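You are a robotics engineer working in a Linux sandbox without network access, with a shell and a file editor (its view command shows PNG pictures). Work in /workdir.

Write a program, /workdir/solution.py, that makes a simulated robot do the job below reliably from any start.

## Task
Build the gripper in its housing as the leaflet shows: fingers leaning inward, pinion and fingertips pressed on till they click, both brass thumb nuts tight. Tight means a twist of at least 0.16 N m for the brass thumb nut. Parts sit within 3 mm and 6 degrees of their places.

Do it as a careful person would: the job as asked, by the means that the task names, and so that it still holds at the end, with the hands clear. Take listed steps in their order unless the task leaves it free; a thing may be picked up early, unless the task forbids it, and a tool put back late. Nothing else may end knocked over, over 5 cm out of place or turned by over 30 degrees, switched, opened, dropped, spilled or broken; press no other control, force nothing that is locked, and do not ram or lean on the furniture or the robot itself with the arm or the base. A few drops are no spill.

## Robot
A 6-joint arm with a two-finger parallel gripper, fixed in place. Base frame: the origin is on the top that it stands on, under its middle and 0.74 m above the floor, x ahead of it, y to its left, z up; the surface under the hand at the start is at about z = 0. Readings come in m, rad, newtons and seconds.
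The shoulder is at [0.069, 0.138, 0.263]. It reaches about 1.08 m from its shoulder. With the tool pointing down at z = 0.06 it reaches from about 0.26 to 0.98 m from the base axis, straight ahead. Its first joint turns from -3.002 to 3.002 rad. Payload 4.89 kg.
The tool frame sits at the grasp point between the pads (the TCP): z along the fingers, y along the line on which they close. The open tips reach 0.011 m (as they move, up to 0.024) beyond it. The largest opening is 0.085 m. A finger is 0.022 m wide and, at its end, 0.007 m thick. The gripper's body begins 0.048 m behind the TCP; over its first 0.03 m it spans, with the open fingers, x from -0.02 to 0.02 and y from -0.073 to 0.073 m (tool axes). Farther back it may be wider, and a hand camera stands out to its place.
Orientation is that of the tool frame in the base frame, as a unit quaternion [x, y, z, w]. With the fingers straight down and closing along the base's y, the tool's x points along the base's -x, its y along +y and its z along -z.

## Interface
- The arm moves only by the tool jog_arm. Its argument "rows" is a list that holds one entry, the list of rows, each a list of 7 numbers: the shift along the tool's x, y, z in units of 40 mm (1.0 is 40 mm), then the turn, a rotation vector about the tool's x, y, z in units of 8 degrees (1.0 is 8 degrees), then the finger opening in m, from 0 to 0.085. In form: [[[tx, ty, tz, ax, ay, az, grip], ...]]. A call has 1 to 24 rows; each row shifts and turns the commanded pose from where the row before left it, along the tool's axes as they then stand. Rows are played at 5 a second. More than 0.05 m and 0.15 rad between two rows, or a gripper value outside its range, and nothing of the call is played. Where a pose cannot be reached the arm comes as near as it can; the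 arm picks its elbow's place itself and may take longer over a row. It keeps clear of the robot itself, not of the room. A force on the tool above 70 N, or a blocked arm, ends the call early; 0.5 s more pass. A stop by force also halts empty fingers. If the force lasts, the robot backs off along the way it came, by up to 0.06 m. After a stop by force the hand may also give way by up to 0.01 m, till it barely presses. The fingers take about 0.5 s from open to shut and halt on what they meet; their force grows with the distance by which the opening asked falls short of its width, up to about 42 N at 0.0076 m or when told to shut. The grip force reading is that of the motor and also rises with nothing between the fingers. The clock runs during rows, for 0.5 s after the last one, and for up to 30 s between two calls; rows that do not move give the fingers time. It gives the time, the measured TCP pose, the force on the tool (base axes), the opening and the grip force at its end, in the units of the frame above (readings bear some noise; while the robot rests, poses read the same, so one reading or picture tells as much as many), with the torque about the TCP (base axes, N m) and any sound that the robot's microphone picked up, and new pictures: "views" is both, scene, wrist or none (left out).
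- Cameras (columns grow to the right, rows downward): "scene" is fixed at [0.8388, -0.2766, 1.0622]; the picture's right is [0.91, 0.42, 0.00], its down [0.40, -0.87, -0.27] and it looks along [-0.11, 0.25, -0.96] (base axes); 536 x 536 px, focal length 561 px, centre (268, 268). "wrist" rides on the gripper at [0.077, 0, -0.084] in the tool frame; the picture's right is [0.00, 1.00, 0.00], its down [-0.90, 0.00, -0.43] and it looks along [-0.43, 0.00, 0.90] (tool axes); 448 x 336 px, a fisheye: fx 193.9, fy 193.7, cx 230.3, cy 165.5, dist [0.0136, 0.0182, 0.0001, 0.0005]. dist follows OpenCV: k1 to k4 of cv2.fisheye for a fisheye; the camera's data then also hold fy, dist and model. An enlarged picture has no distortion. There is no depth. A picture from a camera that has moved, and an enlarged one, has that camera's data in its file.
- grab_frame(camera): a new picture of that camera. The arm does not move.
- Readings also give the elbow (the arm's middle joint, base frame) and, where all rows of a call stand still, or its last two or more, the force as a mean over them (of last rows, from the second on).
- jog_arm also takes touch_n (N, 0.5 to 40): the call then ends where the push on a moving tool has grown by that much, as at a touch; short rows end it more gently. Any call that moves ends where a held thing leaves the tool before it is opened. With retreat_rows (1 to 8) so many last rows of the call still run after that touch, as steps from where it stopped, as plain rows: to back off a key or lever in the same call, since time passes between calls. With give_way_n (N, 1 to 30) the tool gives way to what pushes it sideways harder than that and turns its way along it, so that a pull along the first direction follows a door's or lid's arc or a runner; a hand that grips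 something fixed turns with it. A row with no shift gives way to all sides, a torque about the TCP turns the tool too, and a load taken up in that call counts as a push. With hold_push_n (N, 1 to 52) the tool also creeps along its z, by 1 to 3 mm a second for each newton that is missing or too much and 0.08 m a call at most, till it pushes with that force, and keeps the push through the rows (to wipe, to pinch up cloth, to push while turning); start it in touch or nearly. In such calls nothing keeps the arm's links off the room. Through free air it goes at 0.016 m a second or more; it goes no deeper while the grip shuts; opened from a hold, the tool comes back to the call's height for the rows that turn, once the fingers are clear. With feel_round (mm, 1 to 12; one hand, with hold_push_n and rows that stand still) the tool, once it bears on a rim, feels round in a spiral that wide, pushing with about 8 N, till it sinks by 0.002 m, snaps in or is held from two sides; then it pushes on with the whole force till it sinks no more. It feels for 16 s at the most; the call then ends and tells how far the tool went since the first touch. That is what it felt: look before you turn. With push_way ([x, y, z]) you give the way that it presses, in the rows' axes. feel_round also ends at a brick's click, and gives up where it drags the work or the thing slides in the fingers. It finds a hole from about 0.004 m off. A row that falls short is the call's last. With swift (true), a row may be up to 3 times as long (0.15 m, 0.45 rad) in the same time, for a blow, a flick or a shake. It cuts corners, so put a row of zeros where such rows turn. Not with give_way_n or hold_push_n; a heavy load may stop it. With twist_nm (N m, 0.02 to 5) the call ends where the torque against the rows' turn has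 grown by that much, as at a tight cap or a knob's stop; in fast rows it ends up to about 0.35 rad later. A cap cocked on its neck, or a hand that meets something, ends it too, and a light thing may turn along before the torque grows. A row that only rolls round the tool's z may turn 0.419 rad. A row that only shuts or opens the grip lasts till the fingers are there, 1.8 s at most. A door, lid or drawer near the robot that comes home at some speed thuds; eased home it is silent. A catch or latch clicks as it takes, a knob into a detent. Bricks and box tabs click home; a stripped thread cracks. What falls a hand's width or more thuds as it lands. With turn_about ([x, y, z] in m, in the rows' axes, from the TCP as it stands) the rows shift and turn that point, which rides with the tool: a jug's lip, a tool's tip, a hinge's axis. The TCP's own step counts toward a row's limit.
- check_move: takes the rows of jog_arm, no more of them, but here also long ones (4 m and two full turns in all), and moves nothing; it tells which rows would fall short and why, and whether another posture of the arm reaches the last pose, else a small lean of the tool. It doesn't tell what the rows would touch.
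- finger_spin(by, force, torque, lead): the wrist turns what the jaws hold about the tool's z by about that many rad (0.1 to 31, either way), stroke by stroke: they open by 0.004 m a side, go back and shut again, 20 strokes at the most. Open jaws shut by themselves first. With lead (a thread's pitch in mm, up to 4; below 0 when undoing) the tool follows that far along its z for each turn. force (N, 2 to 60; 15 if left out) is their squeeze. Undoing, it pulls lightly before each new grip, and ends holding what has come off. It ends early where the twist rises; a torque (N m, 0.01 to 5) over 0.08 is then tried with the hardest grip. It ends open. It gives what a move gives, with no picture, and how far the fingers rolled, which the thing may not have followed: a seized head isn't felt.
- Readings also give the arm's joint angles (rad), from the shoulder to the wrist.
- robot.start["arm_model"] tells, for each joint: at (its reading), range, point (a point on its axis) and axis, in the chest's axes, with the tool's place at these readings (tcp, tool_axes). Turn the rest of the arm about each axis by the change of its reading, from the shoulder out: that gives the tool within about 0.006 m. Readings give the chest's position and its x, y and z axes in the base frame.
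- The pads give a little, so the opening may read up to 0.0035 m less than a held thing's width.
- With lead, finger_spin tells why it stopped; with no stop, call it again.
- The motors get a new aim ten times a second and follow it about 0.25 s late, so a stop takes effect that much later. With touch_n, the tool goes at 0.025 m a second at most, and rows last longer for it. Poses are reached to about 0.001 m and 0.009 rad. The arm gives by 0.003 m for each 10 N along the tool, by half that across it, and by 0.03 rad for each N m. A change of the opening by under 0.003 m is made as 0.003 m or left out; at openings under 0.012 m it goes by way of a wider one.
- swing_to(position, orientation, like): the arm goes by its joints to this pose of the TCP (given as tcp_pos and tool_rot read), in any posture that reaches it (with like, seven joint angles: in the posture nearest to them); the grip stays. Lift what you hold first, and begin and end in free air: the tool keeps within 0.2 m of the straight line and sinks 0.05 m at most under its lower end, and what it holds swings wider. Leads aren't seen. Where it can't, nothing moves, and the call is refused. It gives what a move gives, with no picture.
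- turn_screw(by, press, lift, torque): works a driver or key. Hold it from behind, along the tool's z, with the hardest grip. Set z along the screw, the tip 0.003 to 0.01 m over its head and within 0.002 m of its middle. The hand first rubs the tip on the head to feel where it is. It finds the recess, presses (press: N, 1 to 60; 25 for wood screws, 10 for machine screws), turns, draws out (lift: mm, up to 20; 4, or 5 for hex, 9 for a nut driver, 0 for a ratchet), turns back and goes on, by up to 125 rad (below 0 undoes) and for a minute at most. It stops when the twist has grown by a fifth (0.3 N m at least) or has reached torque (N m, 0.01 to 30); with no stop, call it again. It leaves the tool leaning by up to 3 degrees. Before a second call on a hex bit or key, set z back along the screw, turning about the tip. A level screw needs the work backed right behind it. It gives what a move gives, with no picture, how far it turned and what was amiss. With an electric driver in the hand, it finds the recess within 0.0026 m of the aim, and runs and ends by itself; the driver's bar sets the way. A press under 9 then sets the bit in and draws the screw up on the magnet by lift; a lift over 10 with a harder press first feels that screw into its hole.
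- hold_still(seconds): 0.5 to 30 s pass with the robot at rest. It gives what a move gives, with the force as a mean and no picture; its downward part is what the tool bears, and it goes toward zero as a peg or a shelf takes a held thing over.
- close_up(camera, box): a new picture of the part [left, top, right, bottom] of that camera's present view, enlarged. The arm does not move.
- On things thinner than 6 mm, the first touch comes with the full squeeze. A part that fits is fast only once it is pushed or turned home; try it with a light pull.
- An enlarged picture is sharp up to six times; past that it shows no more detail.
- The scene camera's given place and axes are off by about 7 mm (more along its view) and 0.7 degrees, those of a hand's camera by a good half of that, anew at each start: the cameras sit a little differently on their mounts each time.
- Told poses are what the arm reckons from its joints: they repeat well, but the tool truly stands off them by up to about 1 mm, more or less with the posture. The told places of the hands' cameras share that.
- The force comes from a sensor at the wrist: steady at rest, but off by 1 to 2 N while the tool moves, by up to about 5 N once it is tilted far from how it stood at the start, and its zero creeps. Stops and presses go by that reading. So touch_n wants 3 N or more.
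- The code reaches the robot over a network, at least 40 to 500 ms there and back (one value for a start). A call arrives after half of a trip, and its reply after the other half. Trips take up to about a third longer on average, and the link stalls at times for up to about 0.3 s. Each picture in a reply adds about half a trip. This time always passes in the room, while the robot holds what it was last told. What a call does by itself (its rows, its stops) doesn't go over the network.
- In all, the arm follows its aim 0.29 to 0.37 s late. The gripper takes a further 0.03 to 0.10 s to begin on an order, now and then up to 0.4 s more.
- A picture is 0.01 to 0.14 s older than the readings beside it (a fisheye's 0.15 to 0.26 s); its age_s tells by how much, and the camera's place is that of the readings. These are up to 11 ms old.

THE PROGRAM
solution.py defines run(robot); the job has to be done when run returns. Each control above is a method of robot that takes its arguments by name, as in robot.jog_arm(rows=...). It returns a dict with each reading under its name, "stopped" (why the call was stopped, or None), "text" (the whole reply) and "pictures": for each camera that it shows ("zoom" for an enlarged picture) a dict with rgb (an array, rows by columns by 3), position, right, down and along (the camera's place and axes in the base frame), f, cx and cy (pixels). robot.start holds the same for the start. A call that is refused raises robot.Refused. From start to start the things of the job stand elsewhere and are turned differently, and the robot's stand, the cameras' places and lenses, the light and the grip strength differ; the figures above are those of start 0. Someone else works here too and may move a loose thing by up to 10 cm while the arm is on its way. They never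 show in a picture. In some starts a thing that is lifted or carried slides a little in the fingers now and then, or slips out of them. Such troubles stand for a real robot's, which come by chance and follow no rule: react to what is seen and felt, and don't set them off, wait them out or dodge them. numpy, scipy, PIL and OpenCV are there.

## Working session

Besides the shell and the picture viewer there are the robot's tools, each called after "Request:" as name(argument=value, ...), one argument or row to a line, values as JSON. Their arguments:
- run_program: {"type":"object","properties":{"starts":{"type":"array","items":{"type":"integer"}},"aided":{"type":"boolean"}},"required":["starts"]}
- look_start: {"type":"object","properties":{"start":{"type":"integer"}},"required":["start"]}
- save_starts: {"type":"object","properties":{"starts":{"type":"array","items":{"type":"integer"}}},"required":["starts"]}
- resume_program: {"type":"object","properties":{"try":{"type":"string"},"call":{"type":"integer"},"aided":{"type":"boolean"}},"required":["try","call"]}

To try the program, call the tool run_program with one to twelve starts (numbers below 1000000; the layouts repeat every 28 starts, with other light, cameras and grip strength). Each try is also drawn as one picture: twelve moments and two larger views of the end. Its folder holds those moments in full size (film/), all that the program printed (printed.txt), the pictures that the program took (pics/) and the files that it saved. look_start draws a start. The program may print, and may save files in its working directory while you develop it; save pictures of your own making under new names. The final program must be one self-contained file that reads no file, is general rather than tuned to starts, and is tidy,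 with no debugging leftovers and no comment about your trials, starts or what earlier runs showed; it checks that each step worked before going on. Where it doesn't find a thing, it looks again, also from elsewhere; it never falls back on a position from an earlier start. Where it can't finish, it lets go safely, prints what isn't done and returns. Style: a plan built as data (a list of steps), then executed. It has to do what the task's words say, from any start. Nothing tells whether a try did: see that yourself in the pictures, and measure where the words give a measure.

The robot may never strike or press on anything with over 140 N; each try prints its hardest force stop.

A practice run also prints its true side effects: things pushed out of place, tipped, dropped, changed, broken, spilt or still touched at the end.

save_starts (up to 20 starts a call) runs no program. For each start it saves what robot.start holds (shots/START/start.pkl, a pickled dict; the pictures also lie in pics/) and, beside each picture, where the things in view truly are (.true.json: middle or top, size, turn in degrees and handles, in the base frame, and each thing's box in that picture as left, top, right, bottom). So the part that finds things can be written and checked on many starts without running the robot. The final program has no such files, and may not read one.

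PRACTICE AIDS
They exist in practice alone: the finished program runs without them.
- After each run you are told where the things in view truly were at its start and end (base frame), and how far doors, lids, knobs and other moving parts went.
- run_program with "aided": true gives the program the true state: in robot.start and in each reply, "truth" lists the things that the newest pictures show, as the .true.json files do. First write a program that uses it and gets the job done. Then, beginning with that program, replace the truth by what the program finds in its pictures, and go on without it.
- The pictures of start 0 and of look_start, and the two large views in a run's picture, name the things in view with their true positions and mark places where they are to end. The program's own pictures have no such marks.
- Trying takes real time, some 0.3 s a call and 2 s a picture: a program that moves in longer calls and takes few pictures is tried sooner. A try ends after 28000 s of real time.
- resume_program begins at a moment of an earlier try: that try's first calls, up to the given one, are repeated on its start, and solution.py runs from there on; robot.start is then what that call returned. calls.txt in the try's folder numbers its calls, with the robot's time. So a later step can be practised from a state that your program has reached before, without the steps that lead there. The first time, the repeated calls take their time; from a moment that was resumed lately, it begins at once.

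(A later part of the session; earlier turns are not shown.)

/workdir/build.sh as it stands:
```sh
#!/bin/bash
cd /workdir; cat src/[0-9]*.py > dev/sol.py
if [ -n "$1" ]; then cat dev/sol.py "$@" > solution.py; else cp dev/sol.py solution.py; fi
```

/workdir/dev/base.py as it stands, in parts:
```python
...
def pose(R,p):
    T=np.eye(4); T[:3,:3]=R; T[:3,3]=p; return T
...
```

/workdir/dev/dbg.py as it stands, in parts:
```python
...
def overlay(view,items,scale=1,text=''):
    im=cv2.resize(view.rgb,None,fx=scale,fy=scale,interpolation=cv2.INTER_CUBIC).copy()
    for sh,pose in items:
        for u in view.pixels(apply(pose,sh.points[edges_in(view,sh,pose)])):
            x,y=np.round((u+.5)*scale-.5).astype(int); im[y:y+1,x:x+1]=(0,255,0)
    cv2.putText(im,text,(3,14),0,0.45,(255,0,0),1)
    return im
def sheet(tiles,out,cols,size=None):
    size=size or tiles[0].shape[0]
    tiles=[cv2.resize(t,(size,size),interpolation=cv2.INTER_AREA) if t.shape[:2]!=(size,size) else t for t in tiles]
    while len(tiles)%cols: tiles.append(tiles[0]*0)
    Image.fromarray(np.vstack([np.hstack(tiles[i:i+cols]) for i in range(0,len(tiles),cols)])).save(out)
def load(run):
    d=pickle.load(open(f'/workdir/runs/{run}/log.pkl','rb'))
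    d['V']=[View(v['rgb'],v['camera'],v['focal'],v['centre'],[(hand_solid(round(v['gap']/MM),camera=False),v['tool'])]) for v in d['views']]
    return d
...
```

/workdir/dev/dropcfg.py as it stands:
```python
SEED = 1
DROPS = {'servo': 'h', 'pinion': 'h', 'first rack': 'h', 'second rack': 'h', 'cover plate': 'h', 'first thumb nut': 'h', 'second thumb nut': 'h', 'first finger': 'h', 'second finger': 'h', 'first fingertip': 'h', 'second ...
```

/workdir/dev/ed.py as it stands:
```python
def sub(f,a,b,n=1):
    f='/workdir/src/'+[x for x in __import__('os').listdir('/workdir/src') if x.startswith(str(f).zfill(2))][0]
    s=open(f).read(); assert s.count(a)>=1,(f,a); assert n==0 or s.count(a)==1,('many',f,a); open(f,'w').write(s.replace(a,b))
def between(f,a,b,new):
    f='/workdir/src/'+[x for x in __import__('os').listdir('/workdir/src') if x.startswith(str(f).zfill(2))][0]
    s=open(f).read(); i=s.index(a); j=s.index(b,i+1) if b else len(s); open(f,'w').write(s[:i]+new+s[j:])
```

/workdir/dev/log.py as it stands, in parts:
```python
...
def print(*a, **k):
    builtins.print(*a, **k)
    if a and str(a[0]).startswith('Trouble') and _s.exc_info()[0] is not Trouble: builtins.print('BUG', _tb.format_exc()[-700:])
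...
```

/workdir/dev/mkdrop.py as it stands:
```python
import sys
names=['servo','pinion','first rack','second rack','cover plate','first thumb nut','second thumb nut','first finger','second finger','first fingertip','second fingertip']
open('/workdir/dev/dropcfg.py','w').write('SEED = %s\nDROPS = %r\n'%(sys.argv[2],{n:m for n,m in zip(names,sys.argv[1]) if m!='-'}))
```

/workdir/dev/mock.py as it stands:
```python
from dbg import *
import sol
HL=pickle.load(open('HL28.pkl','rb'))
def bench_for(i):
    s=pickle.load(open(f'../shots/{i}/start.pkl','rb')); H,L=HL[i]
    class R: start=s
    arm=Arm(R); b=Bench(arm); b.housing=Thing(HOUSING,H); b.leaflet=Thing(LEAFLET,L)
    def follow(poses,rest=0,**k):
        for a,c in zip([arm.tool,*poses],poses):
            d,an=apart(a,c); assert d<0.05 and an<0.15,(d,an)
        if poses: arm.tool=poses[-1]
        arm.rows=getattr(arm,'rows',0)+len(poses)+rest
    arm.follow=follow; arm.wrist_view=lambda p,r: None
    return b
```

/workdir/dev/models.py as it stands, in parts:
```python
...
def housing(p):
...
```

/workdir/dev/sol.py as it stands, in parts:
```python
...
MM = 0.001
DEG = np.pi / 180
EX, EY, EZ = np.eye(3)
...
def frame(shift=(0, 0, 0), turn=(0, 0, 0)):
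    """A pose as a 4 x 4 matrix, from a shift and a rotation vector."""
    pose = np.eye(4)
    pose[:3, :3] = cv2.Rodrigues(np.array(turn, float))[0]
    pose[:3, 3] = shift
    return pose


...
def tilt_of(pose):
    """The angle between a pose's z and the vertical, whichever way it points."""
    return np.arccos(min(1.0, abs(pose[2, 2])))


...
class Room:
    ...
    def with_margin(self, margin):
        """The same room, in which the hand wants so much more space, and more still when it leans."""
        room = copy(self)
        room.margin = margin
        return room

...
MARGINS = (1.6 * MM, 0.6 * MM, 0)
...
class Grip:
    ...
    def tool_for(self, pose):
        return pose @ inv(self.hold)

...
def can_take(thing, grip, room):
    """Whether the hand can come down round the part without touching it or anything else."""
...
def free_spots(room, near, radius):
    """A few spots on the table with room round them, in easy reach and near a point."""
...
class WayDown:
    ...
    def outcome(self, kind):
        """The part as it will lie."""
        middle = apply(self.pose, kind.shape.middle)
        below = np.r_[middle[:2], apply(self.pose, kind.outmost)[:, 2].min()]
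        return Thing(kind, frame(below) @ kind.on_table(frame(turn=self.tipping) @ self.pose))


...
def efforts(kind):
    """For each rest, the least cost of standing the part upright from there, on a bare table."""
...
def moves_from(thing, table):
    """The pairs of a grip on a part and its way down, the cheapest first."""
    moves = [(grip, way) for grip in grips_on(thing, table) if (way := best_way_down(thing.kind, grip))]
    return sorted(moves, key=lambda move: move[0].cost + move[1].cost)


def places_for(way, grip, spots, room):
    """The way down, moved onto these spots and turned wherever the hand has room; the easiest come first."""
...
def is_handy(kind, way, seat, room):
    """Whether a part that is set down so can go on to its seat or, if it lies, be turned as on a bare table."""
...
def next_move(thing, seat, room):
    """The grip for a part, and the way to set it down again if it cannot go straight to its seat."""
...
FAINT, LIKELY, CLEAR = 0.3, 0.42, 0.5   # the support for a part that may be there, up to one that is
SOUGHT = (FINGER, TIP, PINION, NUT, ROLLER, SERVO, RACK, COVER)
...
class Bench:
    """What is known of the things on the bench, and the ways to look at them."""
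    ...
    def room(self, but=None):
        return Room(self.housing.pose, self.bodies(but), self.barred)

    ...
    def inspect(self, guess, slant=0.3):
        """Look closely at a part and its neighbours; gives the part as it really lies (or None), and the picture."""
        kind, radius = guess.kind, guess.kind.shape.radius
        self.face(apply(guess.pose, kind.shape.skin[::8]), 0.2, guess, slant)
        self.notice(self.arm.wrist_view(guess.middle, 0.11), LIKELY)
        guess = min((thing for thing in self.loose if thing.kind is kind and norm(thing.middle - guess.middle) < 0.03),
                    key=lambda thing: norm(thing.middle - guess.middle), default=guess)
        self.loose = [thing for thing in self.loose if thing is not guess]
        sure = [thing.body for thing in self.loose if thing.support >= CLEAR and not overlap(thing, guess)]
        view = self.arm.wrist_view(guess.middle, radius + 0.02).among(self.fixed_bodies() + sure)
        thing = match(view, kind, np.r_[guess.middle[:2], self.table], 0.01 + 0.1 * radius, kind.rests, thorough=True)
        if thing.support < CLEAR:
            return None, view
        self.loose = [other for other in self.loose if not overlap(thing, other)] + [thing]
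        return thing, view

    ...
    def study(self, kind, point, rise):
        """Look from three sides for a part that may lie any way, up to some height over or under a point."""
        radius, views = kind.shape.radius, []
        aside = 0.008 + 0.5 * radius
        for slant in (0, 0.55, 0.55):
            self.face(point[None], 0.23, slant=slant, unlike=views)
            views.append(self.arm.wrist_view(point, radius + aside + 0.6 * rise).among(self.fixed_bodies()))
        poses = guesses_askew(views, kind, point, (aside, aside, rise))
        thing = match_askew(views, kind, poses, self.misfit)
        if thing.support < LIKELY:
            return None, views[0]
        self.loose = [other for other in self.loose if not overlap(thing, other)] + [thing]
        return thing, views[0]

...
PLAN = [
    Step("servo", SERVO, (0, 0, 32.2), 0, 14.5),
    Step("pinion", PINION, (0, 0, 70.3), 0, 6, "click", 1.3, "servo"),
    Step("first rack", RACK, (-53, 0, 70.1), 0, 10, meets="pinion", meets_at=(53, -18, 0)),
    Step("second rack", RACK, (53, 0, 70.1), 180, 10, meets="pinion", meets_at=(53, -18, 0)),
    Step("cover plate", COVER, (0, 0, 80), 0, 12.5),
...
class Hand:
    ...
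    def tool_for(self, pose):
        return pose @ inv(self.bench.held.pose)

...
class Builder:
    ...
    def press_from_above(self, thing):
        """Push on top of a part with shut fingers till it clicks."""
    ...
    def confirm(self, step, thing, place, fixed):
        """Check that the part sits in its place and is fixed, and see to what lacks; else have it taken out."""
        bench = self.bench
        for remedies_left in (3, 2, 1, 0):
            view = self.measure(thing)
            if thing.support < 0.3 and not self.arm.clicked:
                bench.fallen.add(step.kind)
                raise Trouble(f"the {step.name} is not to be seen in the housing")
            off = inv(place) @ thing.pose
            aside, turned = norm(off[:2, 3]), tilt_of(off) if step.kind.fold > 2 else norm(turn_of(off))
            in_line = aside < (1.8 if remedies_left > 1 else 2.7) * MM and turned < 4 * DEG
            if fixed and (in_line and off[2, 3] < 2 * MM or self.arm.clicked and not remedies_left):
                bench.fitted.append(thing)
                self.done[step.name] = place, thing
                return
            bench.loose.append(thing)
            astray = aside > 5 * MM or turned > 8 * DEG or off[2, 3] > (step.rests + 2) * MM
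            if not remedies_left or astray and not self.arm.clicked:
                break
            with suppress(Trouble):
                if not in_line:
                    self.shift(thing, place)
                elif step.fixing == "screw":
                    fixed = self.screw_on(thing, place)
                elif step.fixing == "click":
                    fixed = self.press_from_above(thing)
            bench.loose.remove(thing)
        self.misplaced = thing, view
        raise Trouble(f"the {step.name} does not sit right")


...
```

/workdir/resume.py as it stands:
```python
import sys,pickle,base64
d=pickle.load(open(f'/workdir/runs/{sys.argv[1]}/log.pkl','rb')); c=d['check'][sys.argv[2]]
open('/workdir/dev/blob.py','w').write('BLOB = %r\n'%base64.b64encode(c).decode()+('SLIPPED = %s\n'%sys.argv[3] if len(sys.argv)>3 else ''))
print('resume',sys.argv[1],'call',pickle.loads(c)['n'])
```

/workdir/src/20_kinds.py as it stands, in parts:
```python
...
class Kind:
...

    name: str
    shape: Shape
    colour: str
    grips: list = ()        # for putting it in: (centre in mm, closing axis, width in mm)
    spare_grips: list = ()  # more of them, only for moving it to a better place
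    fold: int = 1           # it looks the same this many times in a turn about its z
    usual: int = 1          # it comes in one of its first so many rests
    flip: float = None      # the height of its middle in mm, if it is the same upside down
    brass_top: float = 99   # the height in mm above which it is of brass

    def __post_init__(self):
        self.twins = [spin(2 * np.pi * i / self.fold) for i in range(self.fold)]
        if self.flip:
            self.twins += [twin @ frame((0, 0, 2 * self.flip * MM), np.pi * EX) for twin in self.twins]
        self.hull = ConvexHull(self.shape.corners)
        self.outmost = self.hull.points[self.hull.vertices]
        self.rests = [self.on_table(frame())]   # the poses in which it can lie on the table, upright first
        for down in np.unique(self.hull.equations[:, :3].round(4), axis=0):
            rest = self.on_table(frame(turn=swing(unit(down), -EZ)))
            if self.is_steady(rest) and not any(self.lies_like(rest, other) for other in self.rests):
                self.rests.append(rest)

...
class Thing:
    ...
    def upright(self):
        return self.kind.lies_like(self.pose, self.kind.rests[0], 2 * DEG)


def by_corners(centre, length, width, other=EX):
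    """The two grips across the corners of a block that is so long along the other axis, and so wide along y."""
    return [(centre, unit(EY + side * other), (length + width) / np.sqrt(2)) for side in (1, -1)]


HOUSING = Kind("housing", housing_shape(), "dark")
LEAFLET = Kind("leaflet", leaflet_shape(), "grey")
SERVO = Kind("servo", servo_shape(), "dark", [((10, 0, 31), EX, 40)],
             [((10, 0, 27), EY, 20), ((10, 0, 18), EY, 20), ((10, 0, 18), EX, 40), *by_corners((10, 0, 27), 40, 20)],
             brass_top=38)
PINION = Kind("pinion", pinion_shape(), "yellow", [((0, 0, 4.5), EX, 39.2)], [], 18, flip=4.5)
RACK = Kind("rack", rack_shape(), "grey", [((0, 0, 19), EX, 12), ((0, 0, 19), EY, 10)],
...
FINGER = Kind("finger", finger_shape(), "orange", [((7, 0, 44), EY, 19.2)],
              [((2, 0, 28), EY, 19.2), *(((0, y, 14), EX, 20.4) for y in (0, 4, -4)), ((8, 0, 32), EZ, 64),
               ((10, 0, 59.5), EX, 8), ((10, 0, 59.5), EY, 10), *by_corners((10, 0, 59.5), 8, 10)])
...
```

```bash
cd /workdir && sed -n 3,75p runs/033_start30/full.txt | cut -c1-200
```

```text
== servo call 46 t 111.5 cpu 35
   inspect servo q 0.57 -> 0.66 [683. 437.  23.] up 1.00 pic 23
   took w20 tilt 0 [-0.48 -0.06 -0.48 -0.    0.    0.09] q 0.71 gap 20.0 pic 25
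   #62 jog_arm {'touch_n': 3} | stopped in row 7: the force on the tool changed by as much as was asked | {} z 45.5 F [0.1, 0.2, 0.6] gap 20.0
   inspect servo q 0.67 -> 0.82 [459. 347.  23.] up 1.00 pic 29
   took w40 tilt 0 [ 0.74 -0.06 -0.11 -0.    0.    0.06] q 0.70 gap 40.0 pic 31
   INJECTED h [667. 301. 133.]
Trouble: injected drop h servo.
   study servo [653. 333.  86.] -> 0.59 [656. 324.  70.] up [-0.28 -0.42  0.86] pic 36 cpu 87
   took w40 tilt 16 [-0.07  0.    0.51  0.    0.   -0.  ] q 0.63 gap 40.0 pic 38
   #101 jog_arm {'touch_n': 3} | stopped in row 7: the force on the tool changed by as much as was asked | {} z 46.3 F [0.5, 0.5, 0.4] gap 40.0
   inspect servo q 0.57 -> 0.68 [459. 347.  23.] up 1.00 pic 42
   took w40 tilt 0 [-0.21 -0.16  0.15 -0.    0.    0.1 ] q 0.57 gap 40.0 pic 44
   lined [ 0.25 -0.08 17.31 -0.03  0.04 -0.2 ] seen [ 0.07  0.23 -0.26] pic 48
   #119 jog_arm {'touch_n': 4} | stopped in row 11: the force on the tool changed by as much as was asked | {} z 80.6 F [-0.4, 0.1, 0.5] gap 40.0
   entered [-0.3  -0.57  0.53 -0.01  0.   -0.16]
   measured [-0.06  0.03  0.54  0.01  0.01 -0.22] q 0.93 pic 52
The servo is in.
== pinion call 127 t 313.5 cpu 114
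   inspect pinion q 0.74 -> 0.84 [857. 457.   5.] up 1.00 pic 54
   took w39 tilt 0 [-0.32 -0.26  0.2  -0.    0.    0.23] q 0.81 gap 39.2 pic 56
   INJECTED h [647. 342. 111.]
Trouble: injected drop h pinion.
   study pinion [684. 368.  86.] -> 0.80 [685. 370.  76.] up [-0.  0.  1.] pic 61 cpu 140
   took w39 tilt 0 [ 0.17 -0.29  0.07 -0.    0.    0.24] q 0.87 gap 39.2 pic 63
   lined [-0.01 -0.06  9.34 -0.02 -0.06 -0.21] seen [ 0.07 -0.14 -0.05] pic 67
   #165 jog_arm {'touch_n': 4} | stopped in row 7: the force on the tool changed by as much as was asked | {} z 95.2 F [-0.1, 0.2, 0.7] gap 39.2
   entered [-0.28  0.42 -0.19  0.07 -0.06 -0.15]
   #166 jog_arm {'hold_push_n': 10} | None | {'mean force': [-3.2, -1.0, 9.83]} z 95.1 F [-3.5, -1.1, 11.8] gap 39.2
   #167 jog_arm {'hold_push_n': 14} | None | {'mean force': [-4.16, -1.39, 13.17]} z 95.1 F [-4.3, -1.6, 14.1] gap 39.2
   #168 jog_arm {'hold_push_n': 18} | None | {'mean force': [-5.64, -1.93, 17.35]} z 95.1 F [-5.9, -2.0, 18.2] gap 39.2
   #169 jog_arm {'hold_push_n': 22} | None | {'mean force': [-6.26, -2.35, 20.2]} z 94.3 F [-6.1, -2.3, 20.5] gap 39.2
   #170 jog_arm {'hold_push_n': 25} | None | {'mean force': [-6.25, -2.49, 20.88]} z 92.1 F [-6.1, -2.4, 20.9] gap 39.2
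   #171 jog_arm {'hold_push_n': 2} | None | {'mean force': [-0.85, -1.08, 6.02]} z 92.1 F [-0.1, 0.3, 1.1] gap 39.2
   pressed False [-0.05  1.11 -3.29]
   measured [-0.22  0.74  0.34  0.06 -0.07 -0.09] q 0.87 pic 71
   #180 jog_arm {'touch_n': 4} | stopped in row 9: the force on the tool changed by as much as was asked | {} z 103.3 F [-0.7, 0.1, 0.7] gap 0.0
   #181 jog_arm {'hold_push_n': 15} | None | {'mean force': [-4.63, -1.32, 13.84]} z 103.2 F [-5.4, -1.3, 16.0] gap 0.0
   #182 jog_arm {'hold_push_n': 25} | None | {'mean force': [-7.75, -2.5, 23.1]} z 103.2 F [-8.2, -2.6, 24.9] gap 0.0
   #183 jog_arm {'hold_push_n': 35} | None | {'mean force': [-9.99, -2.76, 33.12]} z 103.2 F [-9.5, -2.0, 35.2] gap 0.0
   #184 jog_arm {'hold_push_n': 2} | None | {'mean force': [-2.83, -0.34, 10.14]} z 103.3 F [-1.1, 0.0, 2.7] gap 0.0
   measured [ 0.03  0.93  0.19  0.05 -0.07 -0.06] q 0.87 pic 75
   #192 jog_arm {'touch_n': 4} | stopped in row 8: the force on the tool changed by as much as was asked | {} z 103.3 F [-0.3, -0.5, 0.6] gap 0.0
   #193 jog_arm {'hold_push_n': 15} | None | {'mean force': [-4.67, -2.0, 13.99]} z 103.2 F [-5.0, -2.1, 15.8] gap 0.0
   #194 jog_arm {'hold_push_n': 25} | None | {'mean force': [-7.52, -3.1, 22.89]} z 103.2 F [-8.2, -3.4, 24.5] gap 0.0
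   #195 jog_arm {'hold_push_n': 35} | None | {'mean force': [-11.05, -4.5, 33.41]} z 103.2 F [-11.7, -4.7, 35.7] gap 0.0
   #196 jog_arm {'hold_push_n': 2} | None | {'mean force': [-3.13, -1.68, 10.18]} z 103.3 F [-0.9, -0.9, 2.5] gap 0.0
   measured [ 0.1   0.92  0.05  0.05 -0.05 -0.  ] q 0.87 pic 79
   #204 jog_arm {'touch_n': 4} | stopped in row 8: the force on the tool changed by as much as was asked | {} z 103.3 F [-0.6, 0.2, 1.0] gap 0.0
   #205 jog_arm {'hold_push_n': 15} | None | {'mean force': [-4.87, -1.52, 13.95]} z 103.2 F [-5.6, -1.6, 15.9] gap 0.0
   #206 jog_arm {'hold_push_n': 25} | None | {'mean force': [-7.88, -2.7, 23.01]} z 103.2 F [-8.6, -3.0, 24.7] gap 0.0
   #207 jog_arm {'hold_push_n': 35} | None | {'mean force': [-11.39, -4.06, 33.48]} z 103.1 F [-12.4, -4.3, 36.1] gap 0.0
   #208 jog_arm {'hold_push_n': 2} | None | {'mean force': [-3.21, -1.08, 10.11]} z 103.2 F [-0.9, -0.2, 2.6] gap 0.0
   measured [ 0.27  0.89  0.41  0.04 -0.07  0.05] q 0.87 pic 83
Trouble: the pinion does not sit right.
   took w39 tilt 0 [ 0.34 -0.25  0.16 -0.    0.    0.13] q 0.86 gap 39.2 pic 85
   lined [-0.01  0.34  9.53  0.2   0.22  0.04] seen [ 0.08 -0.34 -0.36] pic 89
   #230 jog_arm {'touch_n': 4} | stopped in row 7: the force on the tool changed by as much as was asked | {} z 95.8 F [-0.6, 0.0, 1.0] gap 39.2
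   entered [-0.09  0.99  0.66 -0.19  0.05  0.04]
   #231 jog_arm {'hold_push_n': 10} | None | {'mean force': [-1.71, 0.38, 8.78]} z 95.7 F [-1.6, 0.7, 10.9] gap 39.2
   #232 jog_arm {'hold_push_n': 14} | None | {'mean force': [-2.56, 0.58, 13.61]} z 95.7 F [-3.4, 0.5, 15.2] gap 39.2
   #233 jog_arm {'hold_push_n': 18} | None | {'mean force': [-3.62, 0.14, 17.0]} z 95.7 F [-3.7, 0.1, 17.7] gap 39.2
   #234 jog_arm {'hold_push_n': 22} | None | {'mean force': [-4.65, -0.36, 20.32]} z 95.1 F [-4.5, -0.4, 21.1] gap 39.2
   #235 jog_arm {'hold_push_n': 25} | None | {'mean force': [-4.33, -0.56, 20.71]} z 91.6 F [-4.2, -0.5, 20.8] gap 39.2
   #236 jog_arm {'hold_push_n': 2} | None | {'mean force': [-0.36, -0.33, 6.24]} z 91.5 F [-1.5, -0.3, 3.1] gap 39.2
   pressed False [ 0.04  0.65 -3.64]
   measured [-0.    0.14  0.23 -0.17  0.04  0.03] q 0.87 pic 93
   #245 jog_arm {'touch_n': 4} | stopped in row 8: the force on the tool changed by as much as was asked | {} z 103.2 F [-0.3, -0.3, 1.0] gap 0.0
   #246 jog_arm {'hold_push_n': 15} | None | {'mean force': [-3.46, -0.83, 13.73]} z 103.1 F [-2.8, 0.1, 15.4] gap 0.0
   #247 jog_arm {'hold_push_n': 25} | None | {'mean force': [-5.54, -1.06, 22.68]} z 103.1 F [-5.8, -1.0, 24.3] gap 0.0
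   #248 jog_arm {'hold_push_n': 35} | None | {'mean force': [-8.64, -2.09, 33.03]} z 103.1 F [-9.4, -2.5, 35.2] gap 0.0
   #249 jog_arm {'hold_push_n': 2} | None | {'mean force': [-2.02, -0.2, 10.27]} z 103.2 F [-0.9, -0.4, 2.9] gap 0.0
   measured [ 0.17  0.84  0.56 -0.16  0.04  0.06] q 0.87 pic 97
```

```bash
cd /workdir/dev && python - <<'EOF'
from dbg import *
d=load('033_start30')
T=[]
for i in (54,55,59,60,62,71):
    T.append(overlay(d['V'][i],[],text=f"{i} {d['views'][i]['tag']}"))
sheet(T,'/tmp/m.png',3)
EOF
```

```text
(no output)
```

View /tmp/m.png

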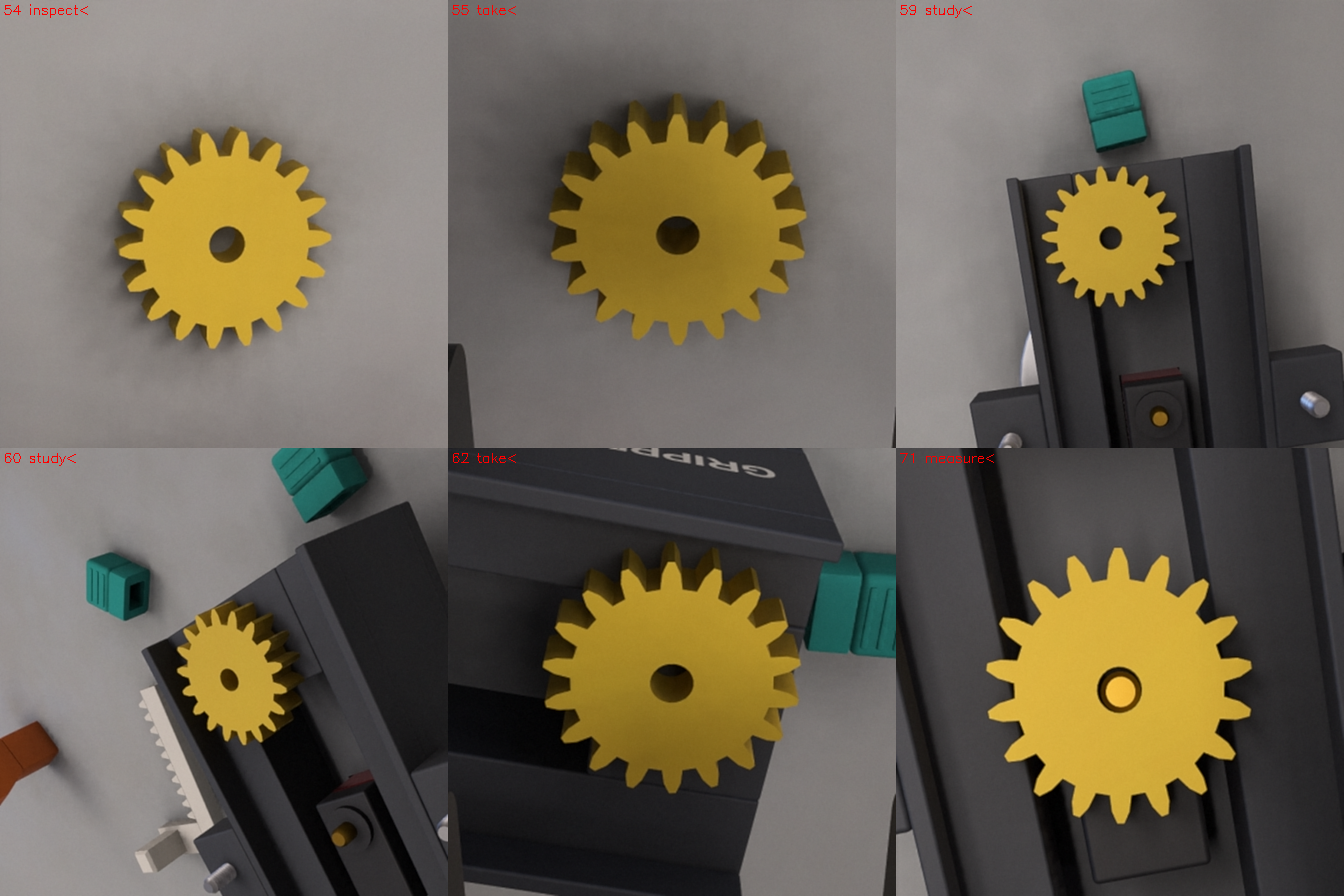

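```bash
cd /workdir && grep -h -A9 "^== pinion" runs/029_start30/full.txt | cut -c1-180; grep -h -B1 -A4 "entered" runs/031_start39/full.txt | sed -n 7,16p | cut -c1-180; cat > solution.py <<'EOF'
def run(robot):
    r = robot.grab_frame(camera="wrist")
    print([x for x in r['truth'] if x['name'] in ('pinion','servo')])
EOF
```

```text
== pinion call 91 t 197.8 cpu 45
   inspect pinion q 0.70 -> 0.83 [857. 457.   5.] up 1.00 pic 42
   took w39 tilt 0 [ 0.31 -0.18  0.33  0.    0.01 -0.02] q 0.83 gap 39.2 pic 44
   lined [-0.22 -0.26  9.12 -0.01  0.28 -0.11] seen [ 0.14 -0.   -0.23] pic 48
   #107 jog_arm {'touch_n': 4} | stopped in row 7: the force on the tool changed by as much as was asked | {} z 97.9 F [-0.2, 0.1, 0.7] gap 39.2
   entered [-0.38  0.45  2.    0.11  0.1  -0.06]
   #108 jog_arm {'hold_push_n': 10} | None | {'mean force': [-2.11, -0.43, 8.68]} z 97.5 F [-2.3, -0.4, 10.7] gap 39.2
   #109 jog_arm {'hold_push_n': 14} | None | {'mean force': [-1.9, 0.43, 12.4]} z 97.5 F [-1.7, 0.7, 12.9] gap 39.2
   #110 jog_arm {'hold_push_n': 18} | None | {'mean force': [-1.61, -0.47, 16.44], 'heard': 'snap'} z 96.6 F [-3.2, 0.1, 16.2] gap 39.2
   #111 jog_arm {'hold_push_n': 2} | None | {'mean force': [-0.19, 0.92, 5.46]} z 96.5 F [-0.1, 0.4, 2.8] gap 39.2
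--
   #93 jog_arm {'touch_n': 4} | stopped in row 7: the force on the tool changed by as much as was asked | {} z 95.8 F [-0.5, -0.1, 1.0] gap 39.1
   entered [-0.22  0.18  1.09  0.08 -0.11 -0.13]
   #94 jog_arm {'hold_push_n': 10} | None | {'mean force': [-2.15, 1.7, 8.52]} z 95.6 F [-2.6, 2.1, 10.8] gap 39.1
   #95 jog_arm {'hold_push_n': 14} | None | {'mean force': [-1.74, 1.16, 13.01]} z 95.3 F [-1.7, 1.3, 14.2] gap 39.1
   #96 jog_arm {'hold_push_n': 18} | None | {'mean force': [-1.62, 1.19, 14.6]} z 93.0 F [-1.5, 1.1, 14.6] gap 39.1
   #97 jog_arm {'hold_push_n': 22} | None | {'mean force': [-2.1, 1.64, 17.2]} z 90.2 F [-2.8, 2.6, 18.9] gap 39.1
--
   #136 jog_arm {'touch_n': 4} | stopped in row 9: the force on the tool changed by as much as was asked | {} z 106.6 F [-0.6, -0.3, 1.1] gap 12.0
   entered [-0.16  0.42  0.42 -0.16 -0.08  0.07]
```

Request:
resume_program(
  try="033_start30",
  call=177,
  aided=true,
)

```text
start 30: the program ran to its end; ended at 433 s after 1 calls; force stops 0; side effects: none; picture: runs/034_start30/film.png
truly, at the start (base frame, m): servo middle [0.683, 0.438, 0.022], turned -96.0 degrees; toothed rack middle [0.501, 0.066, 0.016], turned -49.0 degrees; gripper finger middle [0.904, 0.399, 0.032], turned -81.0 degrees; toothed rack middle [0.57, 0.447, 0.016], turned 38.0 degrees; gripper finger middle [0.536, 0.538, 0.032], turned -123.0 degrees; cover plate middle [0.565, 0.203, 0.009], turned 94.0 degrees; pinion middle [0.857, 0.457, 0.005], turned 0.0 degrees; fingertip middle [0.652, 0.481, 0.008], turned 90.0 degrees; fingertip middle [0.722, 0.395, 0.008], turned 51.0 degrees; brass thumb nut middle [0.475, 0.163, 0.007], turned -147.0 degrees; brass thumb nut middle [0.441, 0.189, 0.007], turned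 -135.0 degrees; roller middle [0.348, 0.086, 0.008], turned -135.0 degrees; roller middle [0.332, 0.134, 0.008], turned -135.0 degrees; roller middle [0.301, 0.103, 0.008], turned -135.0 degrees; roller middle [0.316, 0.054, 0.008], turned -135.0 degrees; lobed disc middle [0.375, -0.021, 0.01], turned -123.0 degrees
truly, at the end (base frame, m): servo middle [0.644, 0.319, 0.054], turned -135.0 degrees; toothed rack middle [0.501, 0.066, 0.016], turned -49.0 degrees; gripper finger middle [0.904, 0.399, 0.032], turned -81.0 degrees; toothed rack middle [0.57, 0.447, 0.016], turned 38.0 degrees; gripper finger middle [0.536, 0.538, 0.032], turned -123.0 degrees; cover plate middle [0.565, 0.203, 0.009], turned 94.0 degrees; pinion middle [0.651, 0.326, 0.075], turned -75.0 degrees; fingertip middle [0.652, 0.481, 0.008], turned 90.0 degrees; fingertip middle [0.722, 0.395, 0.008], turned 51.0 degrees; brass thumb nut middle [0.475, 0.163, 0.007], turned -147.0 degrees; brass thumb nut middle [0.441, 0.189, 0.007], turned -135.0 degrees; leaflet middle [0.819, 0.102, 0.133], turned -133.0 degrees; roller middle [0.332, 0.134, 0.008], turned -135.0 degrees
[{'name': 'servo', 'centre': [0.644, 0.319, 0.054], 'size': [0.04, 0.02, 0.044], 'yaw': -135.0, 'tilt': 0, 'foot_top_z': [0.032, 0.076]}, {'name': 'pinion', 'centre': [0.651, 0.326, 0.075], 'size': [0.039, 0.04, 0.009], 'yaw': -75.0, 'tilt': 180, 'foot_top_z': [0.07, 0.079]}]
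```

```bash
cd /workdir/dev && cat > /tmp/e1.py <<'EOF'
from ed import *
sub(20,'''        if self.flip:
            self.twins += [twin @ frame((0, 0, 2 * self.flip * MM), np.pi * EX) for twin in self.twins]
''','')
sub(20,"    flip: float = None      # the height of its middle in mm, if it is the same upside down\n","    two_faced: bool = False  # upside down it looks the same, but does not fit\n")
sub(20,", [], 18, flip=4.5)",", [], 18, two_faced=True)")
sub(20,'''self.kind.rests[0], 2 * DEG)
''','''self.kind.rests[0], 2 * DEG)

    def suppose_facing(self, way):
        """Where the looks do not tell, take the part's upper face to point this way."""
        if self.kind.two_faced and self.pose[:3, 2] @ way < 0:
            self.pose = self.pose @ frame(2 * self.kind.shape.middle, np.pi * EX)
''')
sub(70,"        kind, radius = guess.kind, guess.kind.shape.radius\n","        kind, radius, facing = guess.kind, guess.kind.shape.radius, guess.pose[:3, 2]\n")
sub(70,'''        if thing.support < CLEAR:
            return None, view
''','''        if thing.support < CLEAR:
            return None, view
        thing.suppose_facing(facing)
''')
sub(70,'''            return None, views[0]
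''','''            return None, views[0]
        thing.suppose_facing(EZ)
''')
sub(80,'''        self.misplaced = thing, view
''','''        if not astray:
            thing.suppose_facing(-EZ)
        self.misplaced = thing, view
''')
sub(80,'''            if not remedies_left or astray and not self.arm.clicked:
                break
''','''            if not remedies_left or astray and not self.arm.clicked or pressed:
                break
''')
sub(80,'''                    fixed = self.press_from_above(thing)
''','''                    fixed = self.press_from_above(thing)
                    pressed = not fixed and off[2, 3] < 0.7 * step.rests * MM
''')
sub(80,'''        bench = self.bench
        for remedies_left''','''        bench, pressed = self.bench, False
        for remedies_left''')
EOF
PYTHONPATH=. python /tmp/e1.py && cd .. && ./build.sh && cd dev && python - <<'EOF'
from mock import *
print(efforts(PINION),[r[2,:3] for r in PINION.rests])
b=bench_for(2); H=b.housing.pose
b.fitted=[Thing(SERVO,H@frame((0,0,.0322)))]
seat=H@frame((0,0,.0703)); th=Thing(PINION,seat.copy()); th.suppose_facing(-EZ); room=b.room()
for k in range(5):
    g,p=next_move(th,seat,room)
    if p is None: print('direct'); break
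    print(' [w%d %d/%d tip%d ->r%d]'%(g.width*1000,round(tilt_of(g.tool_for(th.pose))/DEG),round(tilt_of(g.tool_for(p.pose))/DEG),round(norm(p.tipping)/DEG),p.rest)); th.pose=p.outcome(PINION).pose
EOF
```

```text
[ 0.    8.46 17.96] [array([0., 0., 1.]), array([1., 0., 0.]), array([-0.,  0., -1.])]
 [w39 45/40 tip11 ->r1]
 [w39 46/45 tip0 ->r0]
direct
```

```bash
cd /workdir && sed -n 136,146p runs/033_start30/calls.txt | cut -c1-150
```

```text
136 334.4 s close_up
137 340.0 s jog_arm
138 341.6 s jog_arm
139 343.3 s jog_arm
140 344.6 s jog_arm
141 346.1 s jog_arm
142 348.9 s jog_arm
143 353.9 s jog_arm
144 354.1 s close_up
145 357.8 s jog_arm
146 358.1 s close_up
```

```bash
cd /workdir && python resume.py 033_start30 pinion 140 && python dev/mkdrop.py --hhhhhhhhh 2 && ./build.sh dev/blob.py dev/log.py dev/dropcfg.py dev/drop.py
```

```text
resume 033_start30 call 127
```

Request:
resume_program(
  try="033_start30",
  call=140,
)

```text
start 30: the program ran to its end; ended at 3695 s after 1361 calls; force stops 0; side effects: none; picture: runs/035_start30/film.png
truly, at the start (base frame, m): servo middle [0.683, 0.438, 0.022], turned -96.0 degrees; toothed rack middle [0.501, 0.066, 0.016], turned -49.0 degrees; gripper finger middle [0.904, 0.399, 0.032], turned -81.0 degrees; toothed rack middle [0.57, 0.447, 0.016], turned 38.0 degrees; gripper finger middle [0.536, 0.538, 0.032], turned -123.0 degrees; cover plate middle [0.565, 0.203, 0.009], turned 94.0 degrees; pinion middle [0.857, 0.457, 0.005], turned 0.0 degrees; fingertip middle [0.652, 0.481, 0.008], turned 90.0 degrees; fingertip middle [0.722, 0.395, 0.008], turned 51.0 degrees; brass thumb nut middle [0.475, 0.163, 0.007], turned -147.0 degrees; brass thumb nut middle [0.441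, 0.189, 0.007], turned -135.0 degrees; roller middle [0.348, 0.086, 0.008], turned -135.0 degrees; roller middle [0.332, 0.134, 0.008], turned -135.0 degrees; roller middle [0.301, 0.103, 0.008], turned -135.0 degrees; roller middle [0.316, 0.054, 0.008], turned -135.0 degrees; lobed disc middle [0.375, -0.021, 0.01], turned -123.0 degrees
truly, at the end (base frame, m): toothed rack middle [0.645, 0.304, 0.086], turned 45.0 degrees; gripper finger middle [0.547, 0.559, 0.01], turned 130.0 degrees; toothed rack middle [0.656, 0.346, 0.086], turned -136.0 degrees; gripper finger middle [0.684, 0.359, 0.11], turned -136.0 degrees; cover plate middle [0.651, 0.325, 0.089], turned 45.0 degrees; fingertip middle [0.652, 0.481, 0.008], turned 90.0 degrees; fingertip middle [0.722, 0.395, 0.008], turned 122.0 degrees; brass thumb nut middle [0.618, 0.358, 0.091], turned 111.0 degrees; brass thumb nut middle [0.683, 0.293, 0.091], turned 131.0 degrees
me to lie handy.
   SLID [-2.5  -0.17 -1.06  0.    0.31 -0.03] q 0.51 gap 20.8 pic 371
   SLID [-0.69 -0.15 -0.63  0.    0.   -0.03] q 0.53 gap 21.3 pic 377
   SLID [-0.78 -0.29 -0.68 -0.    0.   -0.07] q 0.54 gap 21.3 pic 383
   SLID [-0.74 -0.37 -0.62 -0.    0.   -0.1 ] q 0.58 gap 21.3 pic 389
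   SLID [-0.72 -0.16 -0.67 -0.    0.   -0.03] q 0.52 gap 21.3 pic 401
   SLID [-0.72 -0.27 -0.62 -0.    0.   -0.06] q 0.58 gap 21.3 pic 407
Trouble: the finger does not come to lie handy.
   SLID [-0.77 -0.25 -0.68 -0.    0.   -0.05] q 0.51 gap 21.3 pic 428
   SLID [-0.59 -0.32 -0.49 -0.    0.   -0.07] q 0.59 gap 21.3 pic 440
   SLID [-0.64 -0.5  -0.48 -0.    0.   -0.11] q 0.68 gap 21.3 pic 446
   SLID [ 2.41 -0.15 -4.06 -0.    0.44 -0.03] q 0.73 gap 20.8 pic 454
Trouble: the finger does not come to lie handy.
   SLID [-0.63 -0.13 -0.6   0.    0.   -0.03] q 0.32 gap 21.3 pic 461
   SLID [-0.04 -0.4   0.12 -0.    1.14 -0.06] q 0.61 gap 21.3 pic 463
   SLID [-0.7  -0.45 -0.55 -0.    0.   -0.13] q 0.60 gap 21.3 pic 473
   SLID [ 0.02 -0.1  -2.38 -0.    0.75  0.02] q 0.44 gap 20.8 pic 497
Trouble: the finger does not come to lie handy.
Not done: second finger, first fingertip, second fingertip
 done 8
```

```bash
cd /workdir; grep -n "^==\|^Trouble\|study\|INJ\|BUG\|^The" runs/035_start30/full.txt | cut -c1-170 | head -70
```

```text
1:The servo is in.
3:== pinion call 145 t 355.4 cpu 3
4:   study pinion [684. 368.  86.] -> 0.82 [685. 370.  76.] up [-0. -0.  1.] pic 4 cpu 22
23:Trouble: the pinion does not sit right.
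27:   study pinion [480. 323.  15.] -> 0.72 [480. 327.  21.] up [-0.99 -0.16  0.  ] pic 29 cpu 86
41:The pinion is in.
42:== first rack call 265 t 651.3 cpu 106
46:   INJECTED h [653. 355. 122.]
47:Trouble: injected drop h first rack.
48:   study rack [671. 359.  86.] -> 0.82 [665. 342.  84.] up [-0.37 -0.9   0.24] pic 55 cpu 145
60:The first rack is in.
61:== second rack call 332 t 848.1 cpu 170
65:   INJECTED h [649. 297. 129.]
66:Trouble: injected drop h second rack.
67:   study rack [632. 316.  86.] -> 0.87 [630. 320.  82.] up [-0.26 -0.94 -0.24] pic 81 cpu 230
72:   study rack [631. 465.  29.] -> None pic 91 cpu 293
73:   study rack [511. 490.  29.] -> None pic 94 cpu 329
74:   study rack [464. 342.  29.] -> 0.65 [460. 347.  42.] up [ 1.  0. -0.] pic 97 cpu 367
84:The second rack is in.
85:== cover plate call 442 t 1242.9 cpu 394
88:   INJECTED h [659. 328. 126.]
89:Trouble: injected drop h cover plate.
90:   study cover plate [665. 335.  86.] -> 0.74 [671. 335.  97.] up [ 0.26 -0.02  0.97] pic 122 cpu 437
99:The cover plate is in.
100:== first thumb nut call 511 t 1416.5 cpu 463
103:   INJECTED h [691. 288. 129.]
104:Trouble: injected drop h first thumb nut.
105:   study thumb nut [631. 362.  86.] -> None pic 150 cpu 483
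106:   study thumb nut [609. 351.  86.] -> None pic 153 cpu 497
117:The first thumb nut is in.
118:== second thumb nut call 572 t 1715.7 cpu 510
119:   study thumb nut [618. 341.  86.] -> None pic 170 cpu 523
120:   study thumb nut [633. 362.  86.] -> None pic 173 cpu 538
123:   INJECTED h [627. 352. 142.]
124:Trouble: injected drop h second thumb nut.
125:   study thumb nut [609. 347.  86.] -> None pic 182 cpu 554
126:   study thumb nut [632. 359.  86.] -> 0.72 [634. 351.  92.] up [-0. -0. -1.] pic 185 cpu 571
139:The second thumb nut is in.
140:== first finger call 664 t 2117.7 cpu 640
146:   INJECTED h [685. 378. 163.]
147:Trouble: injected drop h first finger.
154:The first finger is in.
155:== second finger call 732 t 2277.7 cpu 680
183:Trouble: the finger does not come to lie handy.
211:Trouble: the finger does not come to lie handy.
238:Trouble: the finger does not come to lie handy.
267:Trouble: the finger does not come to lie handy.
294:Trouble: the finger does not come to lie handy.
321:Trouble: the finger does not come to lie handy.
```

```bash
cd /workdir && sed -n '24,33p;68,76p;146,183p' runs/035_start30/full.txt | cut -c1-150 | sed 's/| stopped in row.*asked//'
```

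```text
   took w39 tilt 35 [-0.35 -0.26 -0.39  0.01 -0.   -0.66] q 0.85 gap 39.2 pic 21
   #208 jog_arm {'touch_n': 3}  | {} z 29.6 F [-1.0, -0.3, 0.7] gap 39.2
   inspect pinion q 0.35 -> None pic 25
   study pinion [480. 323.  15.] -> 0.72 [480. 327.  21.] up [-0.99 -0.16  0.  ] pic 29 cpu 86
   took w39 tilt 49 [ 0.08 -0.11  0.41  0.    0.01  0.03] q 0.82 gap 39.2 pic 31
   #233 jog_arm {'touch_n': 3}  | {} z 25.9 F [0.4, 0.0, 0.6] gap 39.2
   inspect pinion q 0.70 -> 0.80 [481. 326.   5.] up 1.00 pic 35
   took w39 tilt 0 [ 0.29 -0.3  -0.15 -0.   -0.   -0.08] q 0.84 gap 39.2 pic 37
   lined [-0.4  -0.08  9.07 -0.04  0.13 -0.21] seen [ 0.38 -0.06 -0.11] pic 42
   #253 jog_arm {'touch_n': 4}  | {} z 96.6 F [-0.6, -0.1, 0.8] gap 39.2
   SLID [-0.8  -0.1  -0.44 -0.   -0.   -0.01] q 0.88 gap 8.1 pic 83
   took w8 tilt 56 [-0.19 -0.1   0.3  -0.   -0.   -0.01] q 0.88 gap 8.1 pic 83
   #373 jog_arm {'touch_n': 3}  | {} z 64.1 F [-0.1, 0.1, 0.8] gap 8.1
   inspect rack q 0.31 -> None pic 87
   study rack [631. 465.  29.] -> None pic 91 cpu 293
   study rack [511. 490.  29.] -> None pic 94 cpu 329
   study rack [464. 342.  29.] -> 0.65 [460. 347.  42.] up [ 1.  0. -0.] pic 97 cpu 367
   SLID [-1.94  0.01  1.47  0.02  0.88 -0.01] q 0.51 gap 10.0 pic 99
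   took w10 tilt 55 [-0.77  0.01  2.6   0.02  0.88 -0.01] q 0.51 gap 10.0 pic 99
   INJECTED h [685. 378. 163.]
Trouble: injected drop h first finger.
   inspect finger q 0.79 -> 0.88 [536. 537.  33.] up 1.00 pic 217
   took w19 tilt 0 [ 0.78 -0.24  0.09  0.   -0.   -0.01] q 0.45 gap 19.2 pic 219
   lined [ 0.27 -0.13 28.21 -0.13  0.    0.13] seen [-0.08 -0.26  0.08] pic 225
   #724 jog_arm {'touch_n': 4}  | {} z 140.6 F [-0.7, 0.0, 0.2] gap 19.2
   entered [-0.08  0.08  0.11  0.35  0.   -0.34]
   measured [ 1.65  0.56 -0.26  0.35  0.02 -1.01] q 0.85 pic 229
The first finger is in.
== second finger call 732 t 2277.7 cpu 680
   inspect finger q 0.93 -> 0.82 [796. 512.  10.] up -0.00 pic 234
   took w20 tilt 0 [-0.38 -0.3  -0.16  0.    0.   -0.11] q 0.77 gap 21.3 pic 236
   #755 jog_arm {'touch_n': 3}  | {} z 28.9 F [-0.8, 0.1, 0.1] gap 21.3
   inspect finger q 0.83 -> 0.80 [547. 559.  10.] up -0.00 pic 240
   SLID [-0.73 -0.39 -0.6  -0.    0.   -0.06] q 0.75 gap 21.3 pic 242
   took w20 tilt 0 [-0.29 -0.39 -0.02 -0.    0.   -0.06] q 0.75 gap 21.3 pic 242
   #772 jog_arm {'touch_n': 3}  | {} z 32.1 F [-0.3, -0.3, 0.1] gap 21.3
   inspect finger q 0.82 -> 0.83 [546. 559.  10.] up -0.00 pic 246
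   took w20 tilt 0 [ 0.18 -0.16 -0.67 -0.    0.   -0.06] q 0.36 gap 21.3 pic 248
   #789 jog_arm {'touch_n': 3}  | {} z 30.9 F [-0.5, 0.5, -0.4] gap 21.3
   inspect finger q 0.80 -> 0.84 [547. 558.  10.] up 0.00 pic 252
   took w20 tilt 0 [-0.28 -0.11  0.08 -0.    0.   -0.04] q 0.46 gap 21.3 pic 254
   SLID [ 2.44 -0.12 -3.58 -0.   -0.03 -0.  ] q 0.74 gap 21.3 pic 256
   #806 jog_arm {'touch_n': 3}  | {} z 32.1 F [-0.8, -0.1, 0.4] gap 21.3
   inspect finger q 0.84 -> 0.81 [549. 561.  10.] up -0.00 pic 258
   SLID [-0.65 -0.27 -0.55 -0.    0.   -0.06] q 0.61 gap 21.3 pic 260
   took w20 tilt 0 [ 0.23 -0.27 -0.71 -0.    0.   -0.06] q 0.61 gap 21.3 pic 260
   #823 jog_arm {'touch_n': 3}  | {} z 31.6 F [-0.3, 0.0, -0.2] gap 21.3
   inspect finger q 0.83 -> 0.85 [546. 559.  10.] up -0.00 pic 264
   SLID [-0.82 -0.23 -0.75 -0.    0.   -0.02] q 0.56 gap 20.8 pic 266
   took w20 tilt 0 [ 0.03 -0.23 -0.71 -0.    0.   -0.02] q 0.56 gap 20.8 pic 266
   #840 jog_arm {'touch_n': 3}  | {} z 31.4 F [-0.6, 0.0, 0.1] gap 20.8
   inspect finger q 0.80 -> 0.82 [546. 559.  10.] up -0.00 pic 270
   SLID [-0.95 -0.27 -0.84 -0.    0.   -0.03] q 0.60 gap 20.8 pic 272
   took w20 tilt 0 [-0.98 -0.27 -1.11 -0.    0.   -0.03] q 0.60 gap 20.8 pic 272
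   #857 jog_arm {'touch_n': 3}  | {} z 31.9 F [-0.7, 0.2, -0.3] gap 20.8
   inspect finger q 0.82 -> 0.82 [547. 559.  10.] up -0.00 pic 276
Trouble: the finger does not come to lie handy.
```

```bash
cd /workdir/dev && cat > rest.py <<'EOF'
from dbg import *
ALLK={k.name:k for k in (*SOUGHT,HOUSING,LEAFLET)}
def unpack(t): return t and Thing(ALLK[t[0]],t[1].copy(),t[2])
def bench_at(d,name):
    c=pickle.loads(d['check'][name]); b=Bench(None)
    b.housing,b.leaflet,b.loose=unpack(c['housing']),unpack(c['leaflet']),[unpack(t) for t in c['loose']]
    b.fitted=[unpack(t) for s,t in c['seats'].values()]
    st=[s for s in PLAN if s.name==name][0]
    return b,b.housing.pose@frame(np.array(st.at)*MM,st.yaw*DEG*EZ)
def desc(th,g,p): return ' [w%d %d/%d tip%d ->r%d]'%(g.width*1000,round(tilt_of(g.tool_for(th.pose))/DEG),round(tilt_of(g.tool_for(p.pose))/DEG),round(norm(p.tipping)/DEG),p.rest)
EOF
cat > /tmp/t.py <<'EOF'
from rest import *
d=pickle.load(open('/workdir/runs/035_start30/log.pkl','rb'))
b,seat=bench_at(d,'second finger'); b.loose=[t for t in b.loose if t.kind is not FINGER]
th=unpack(d['views'][240]['found']); room=b.room().with_margin(MARGINS[0]); print(efforts(FINGER), th.pose[2], b.table)
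mv=moves_from(th,room.table); spots=free_spots(room,th.middle,th.kind.shape.radius)
n=0
for g,w in mv:
    ok=can_take(th,g,room)
    if ok:
        n+=1
        if n<5 or n%30==0:
            pl=list(islice(places_for(w,g,spots,room),24))
            print(n,'%.2f'%(g.cost+w.cost),desc(th,g,w),len(pl),sum(is_handy(FINGER,p,seat,room) for p in pl[:6]))
    if n>200: break
EOF
PYTHONPATH=. timeout 500 python /tmp/t.py
```

```text
Traceback (most recent call last):
  File "/tmp/t.py", line 1, in <module>
    from rest import *
  File "/workdir/dev/rest.py", line 1, in <module>
    from dbg import *
  File "/workdir/dev/dbg.py", line 1, in <module>
    import pickle, numpy as np, cv2, json, time, sys
ModuleNotFoundError: No module named 'cv2'
```

```bash
cd /workdir/dev && cp /tmp/t.py t.py && timeout 500 python t.py
```

```text
[0.   9.98 8.76 8.46 6.86] [ 0.    1.   -0.    0.01] 0.0005215885108000722
1 4.01  [w20 35/50 tip5 ->r0] 0 0
2 4.08  [w20 35/50 tip5 ->r0] 0 0
3 4.12  [w20 35/50 tip5 ->r0] 0 0
4 4.18  [w20 35/50 tip5 ->r0] 0 0
30 8.19  [w20 0/0 tip0 ->r2] 24 6
60 8.47  [w64 0/0 tip0 ->r2] 24 6
90 8.61  [w64 0/0 tip0 ->r2] 24 6
120 8.74  [w64 0/0 tip0 ->r2] 24 6
150 8.87  [w20 15/15 tip0 ->r2] 24 6
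180 8.98  [w64 0/0 tip0 ->r2] 24 6
```

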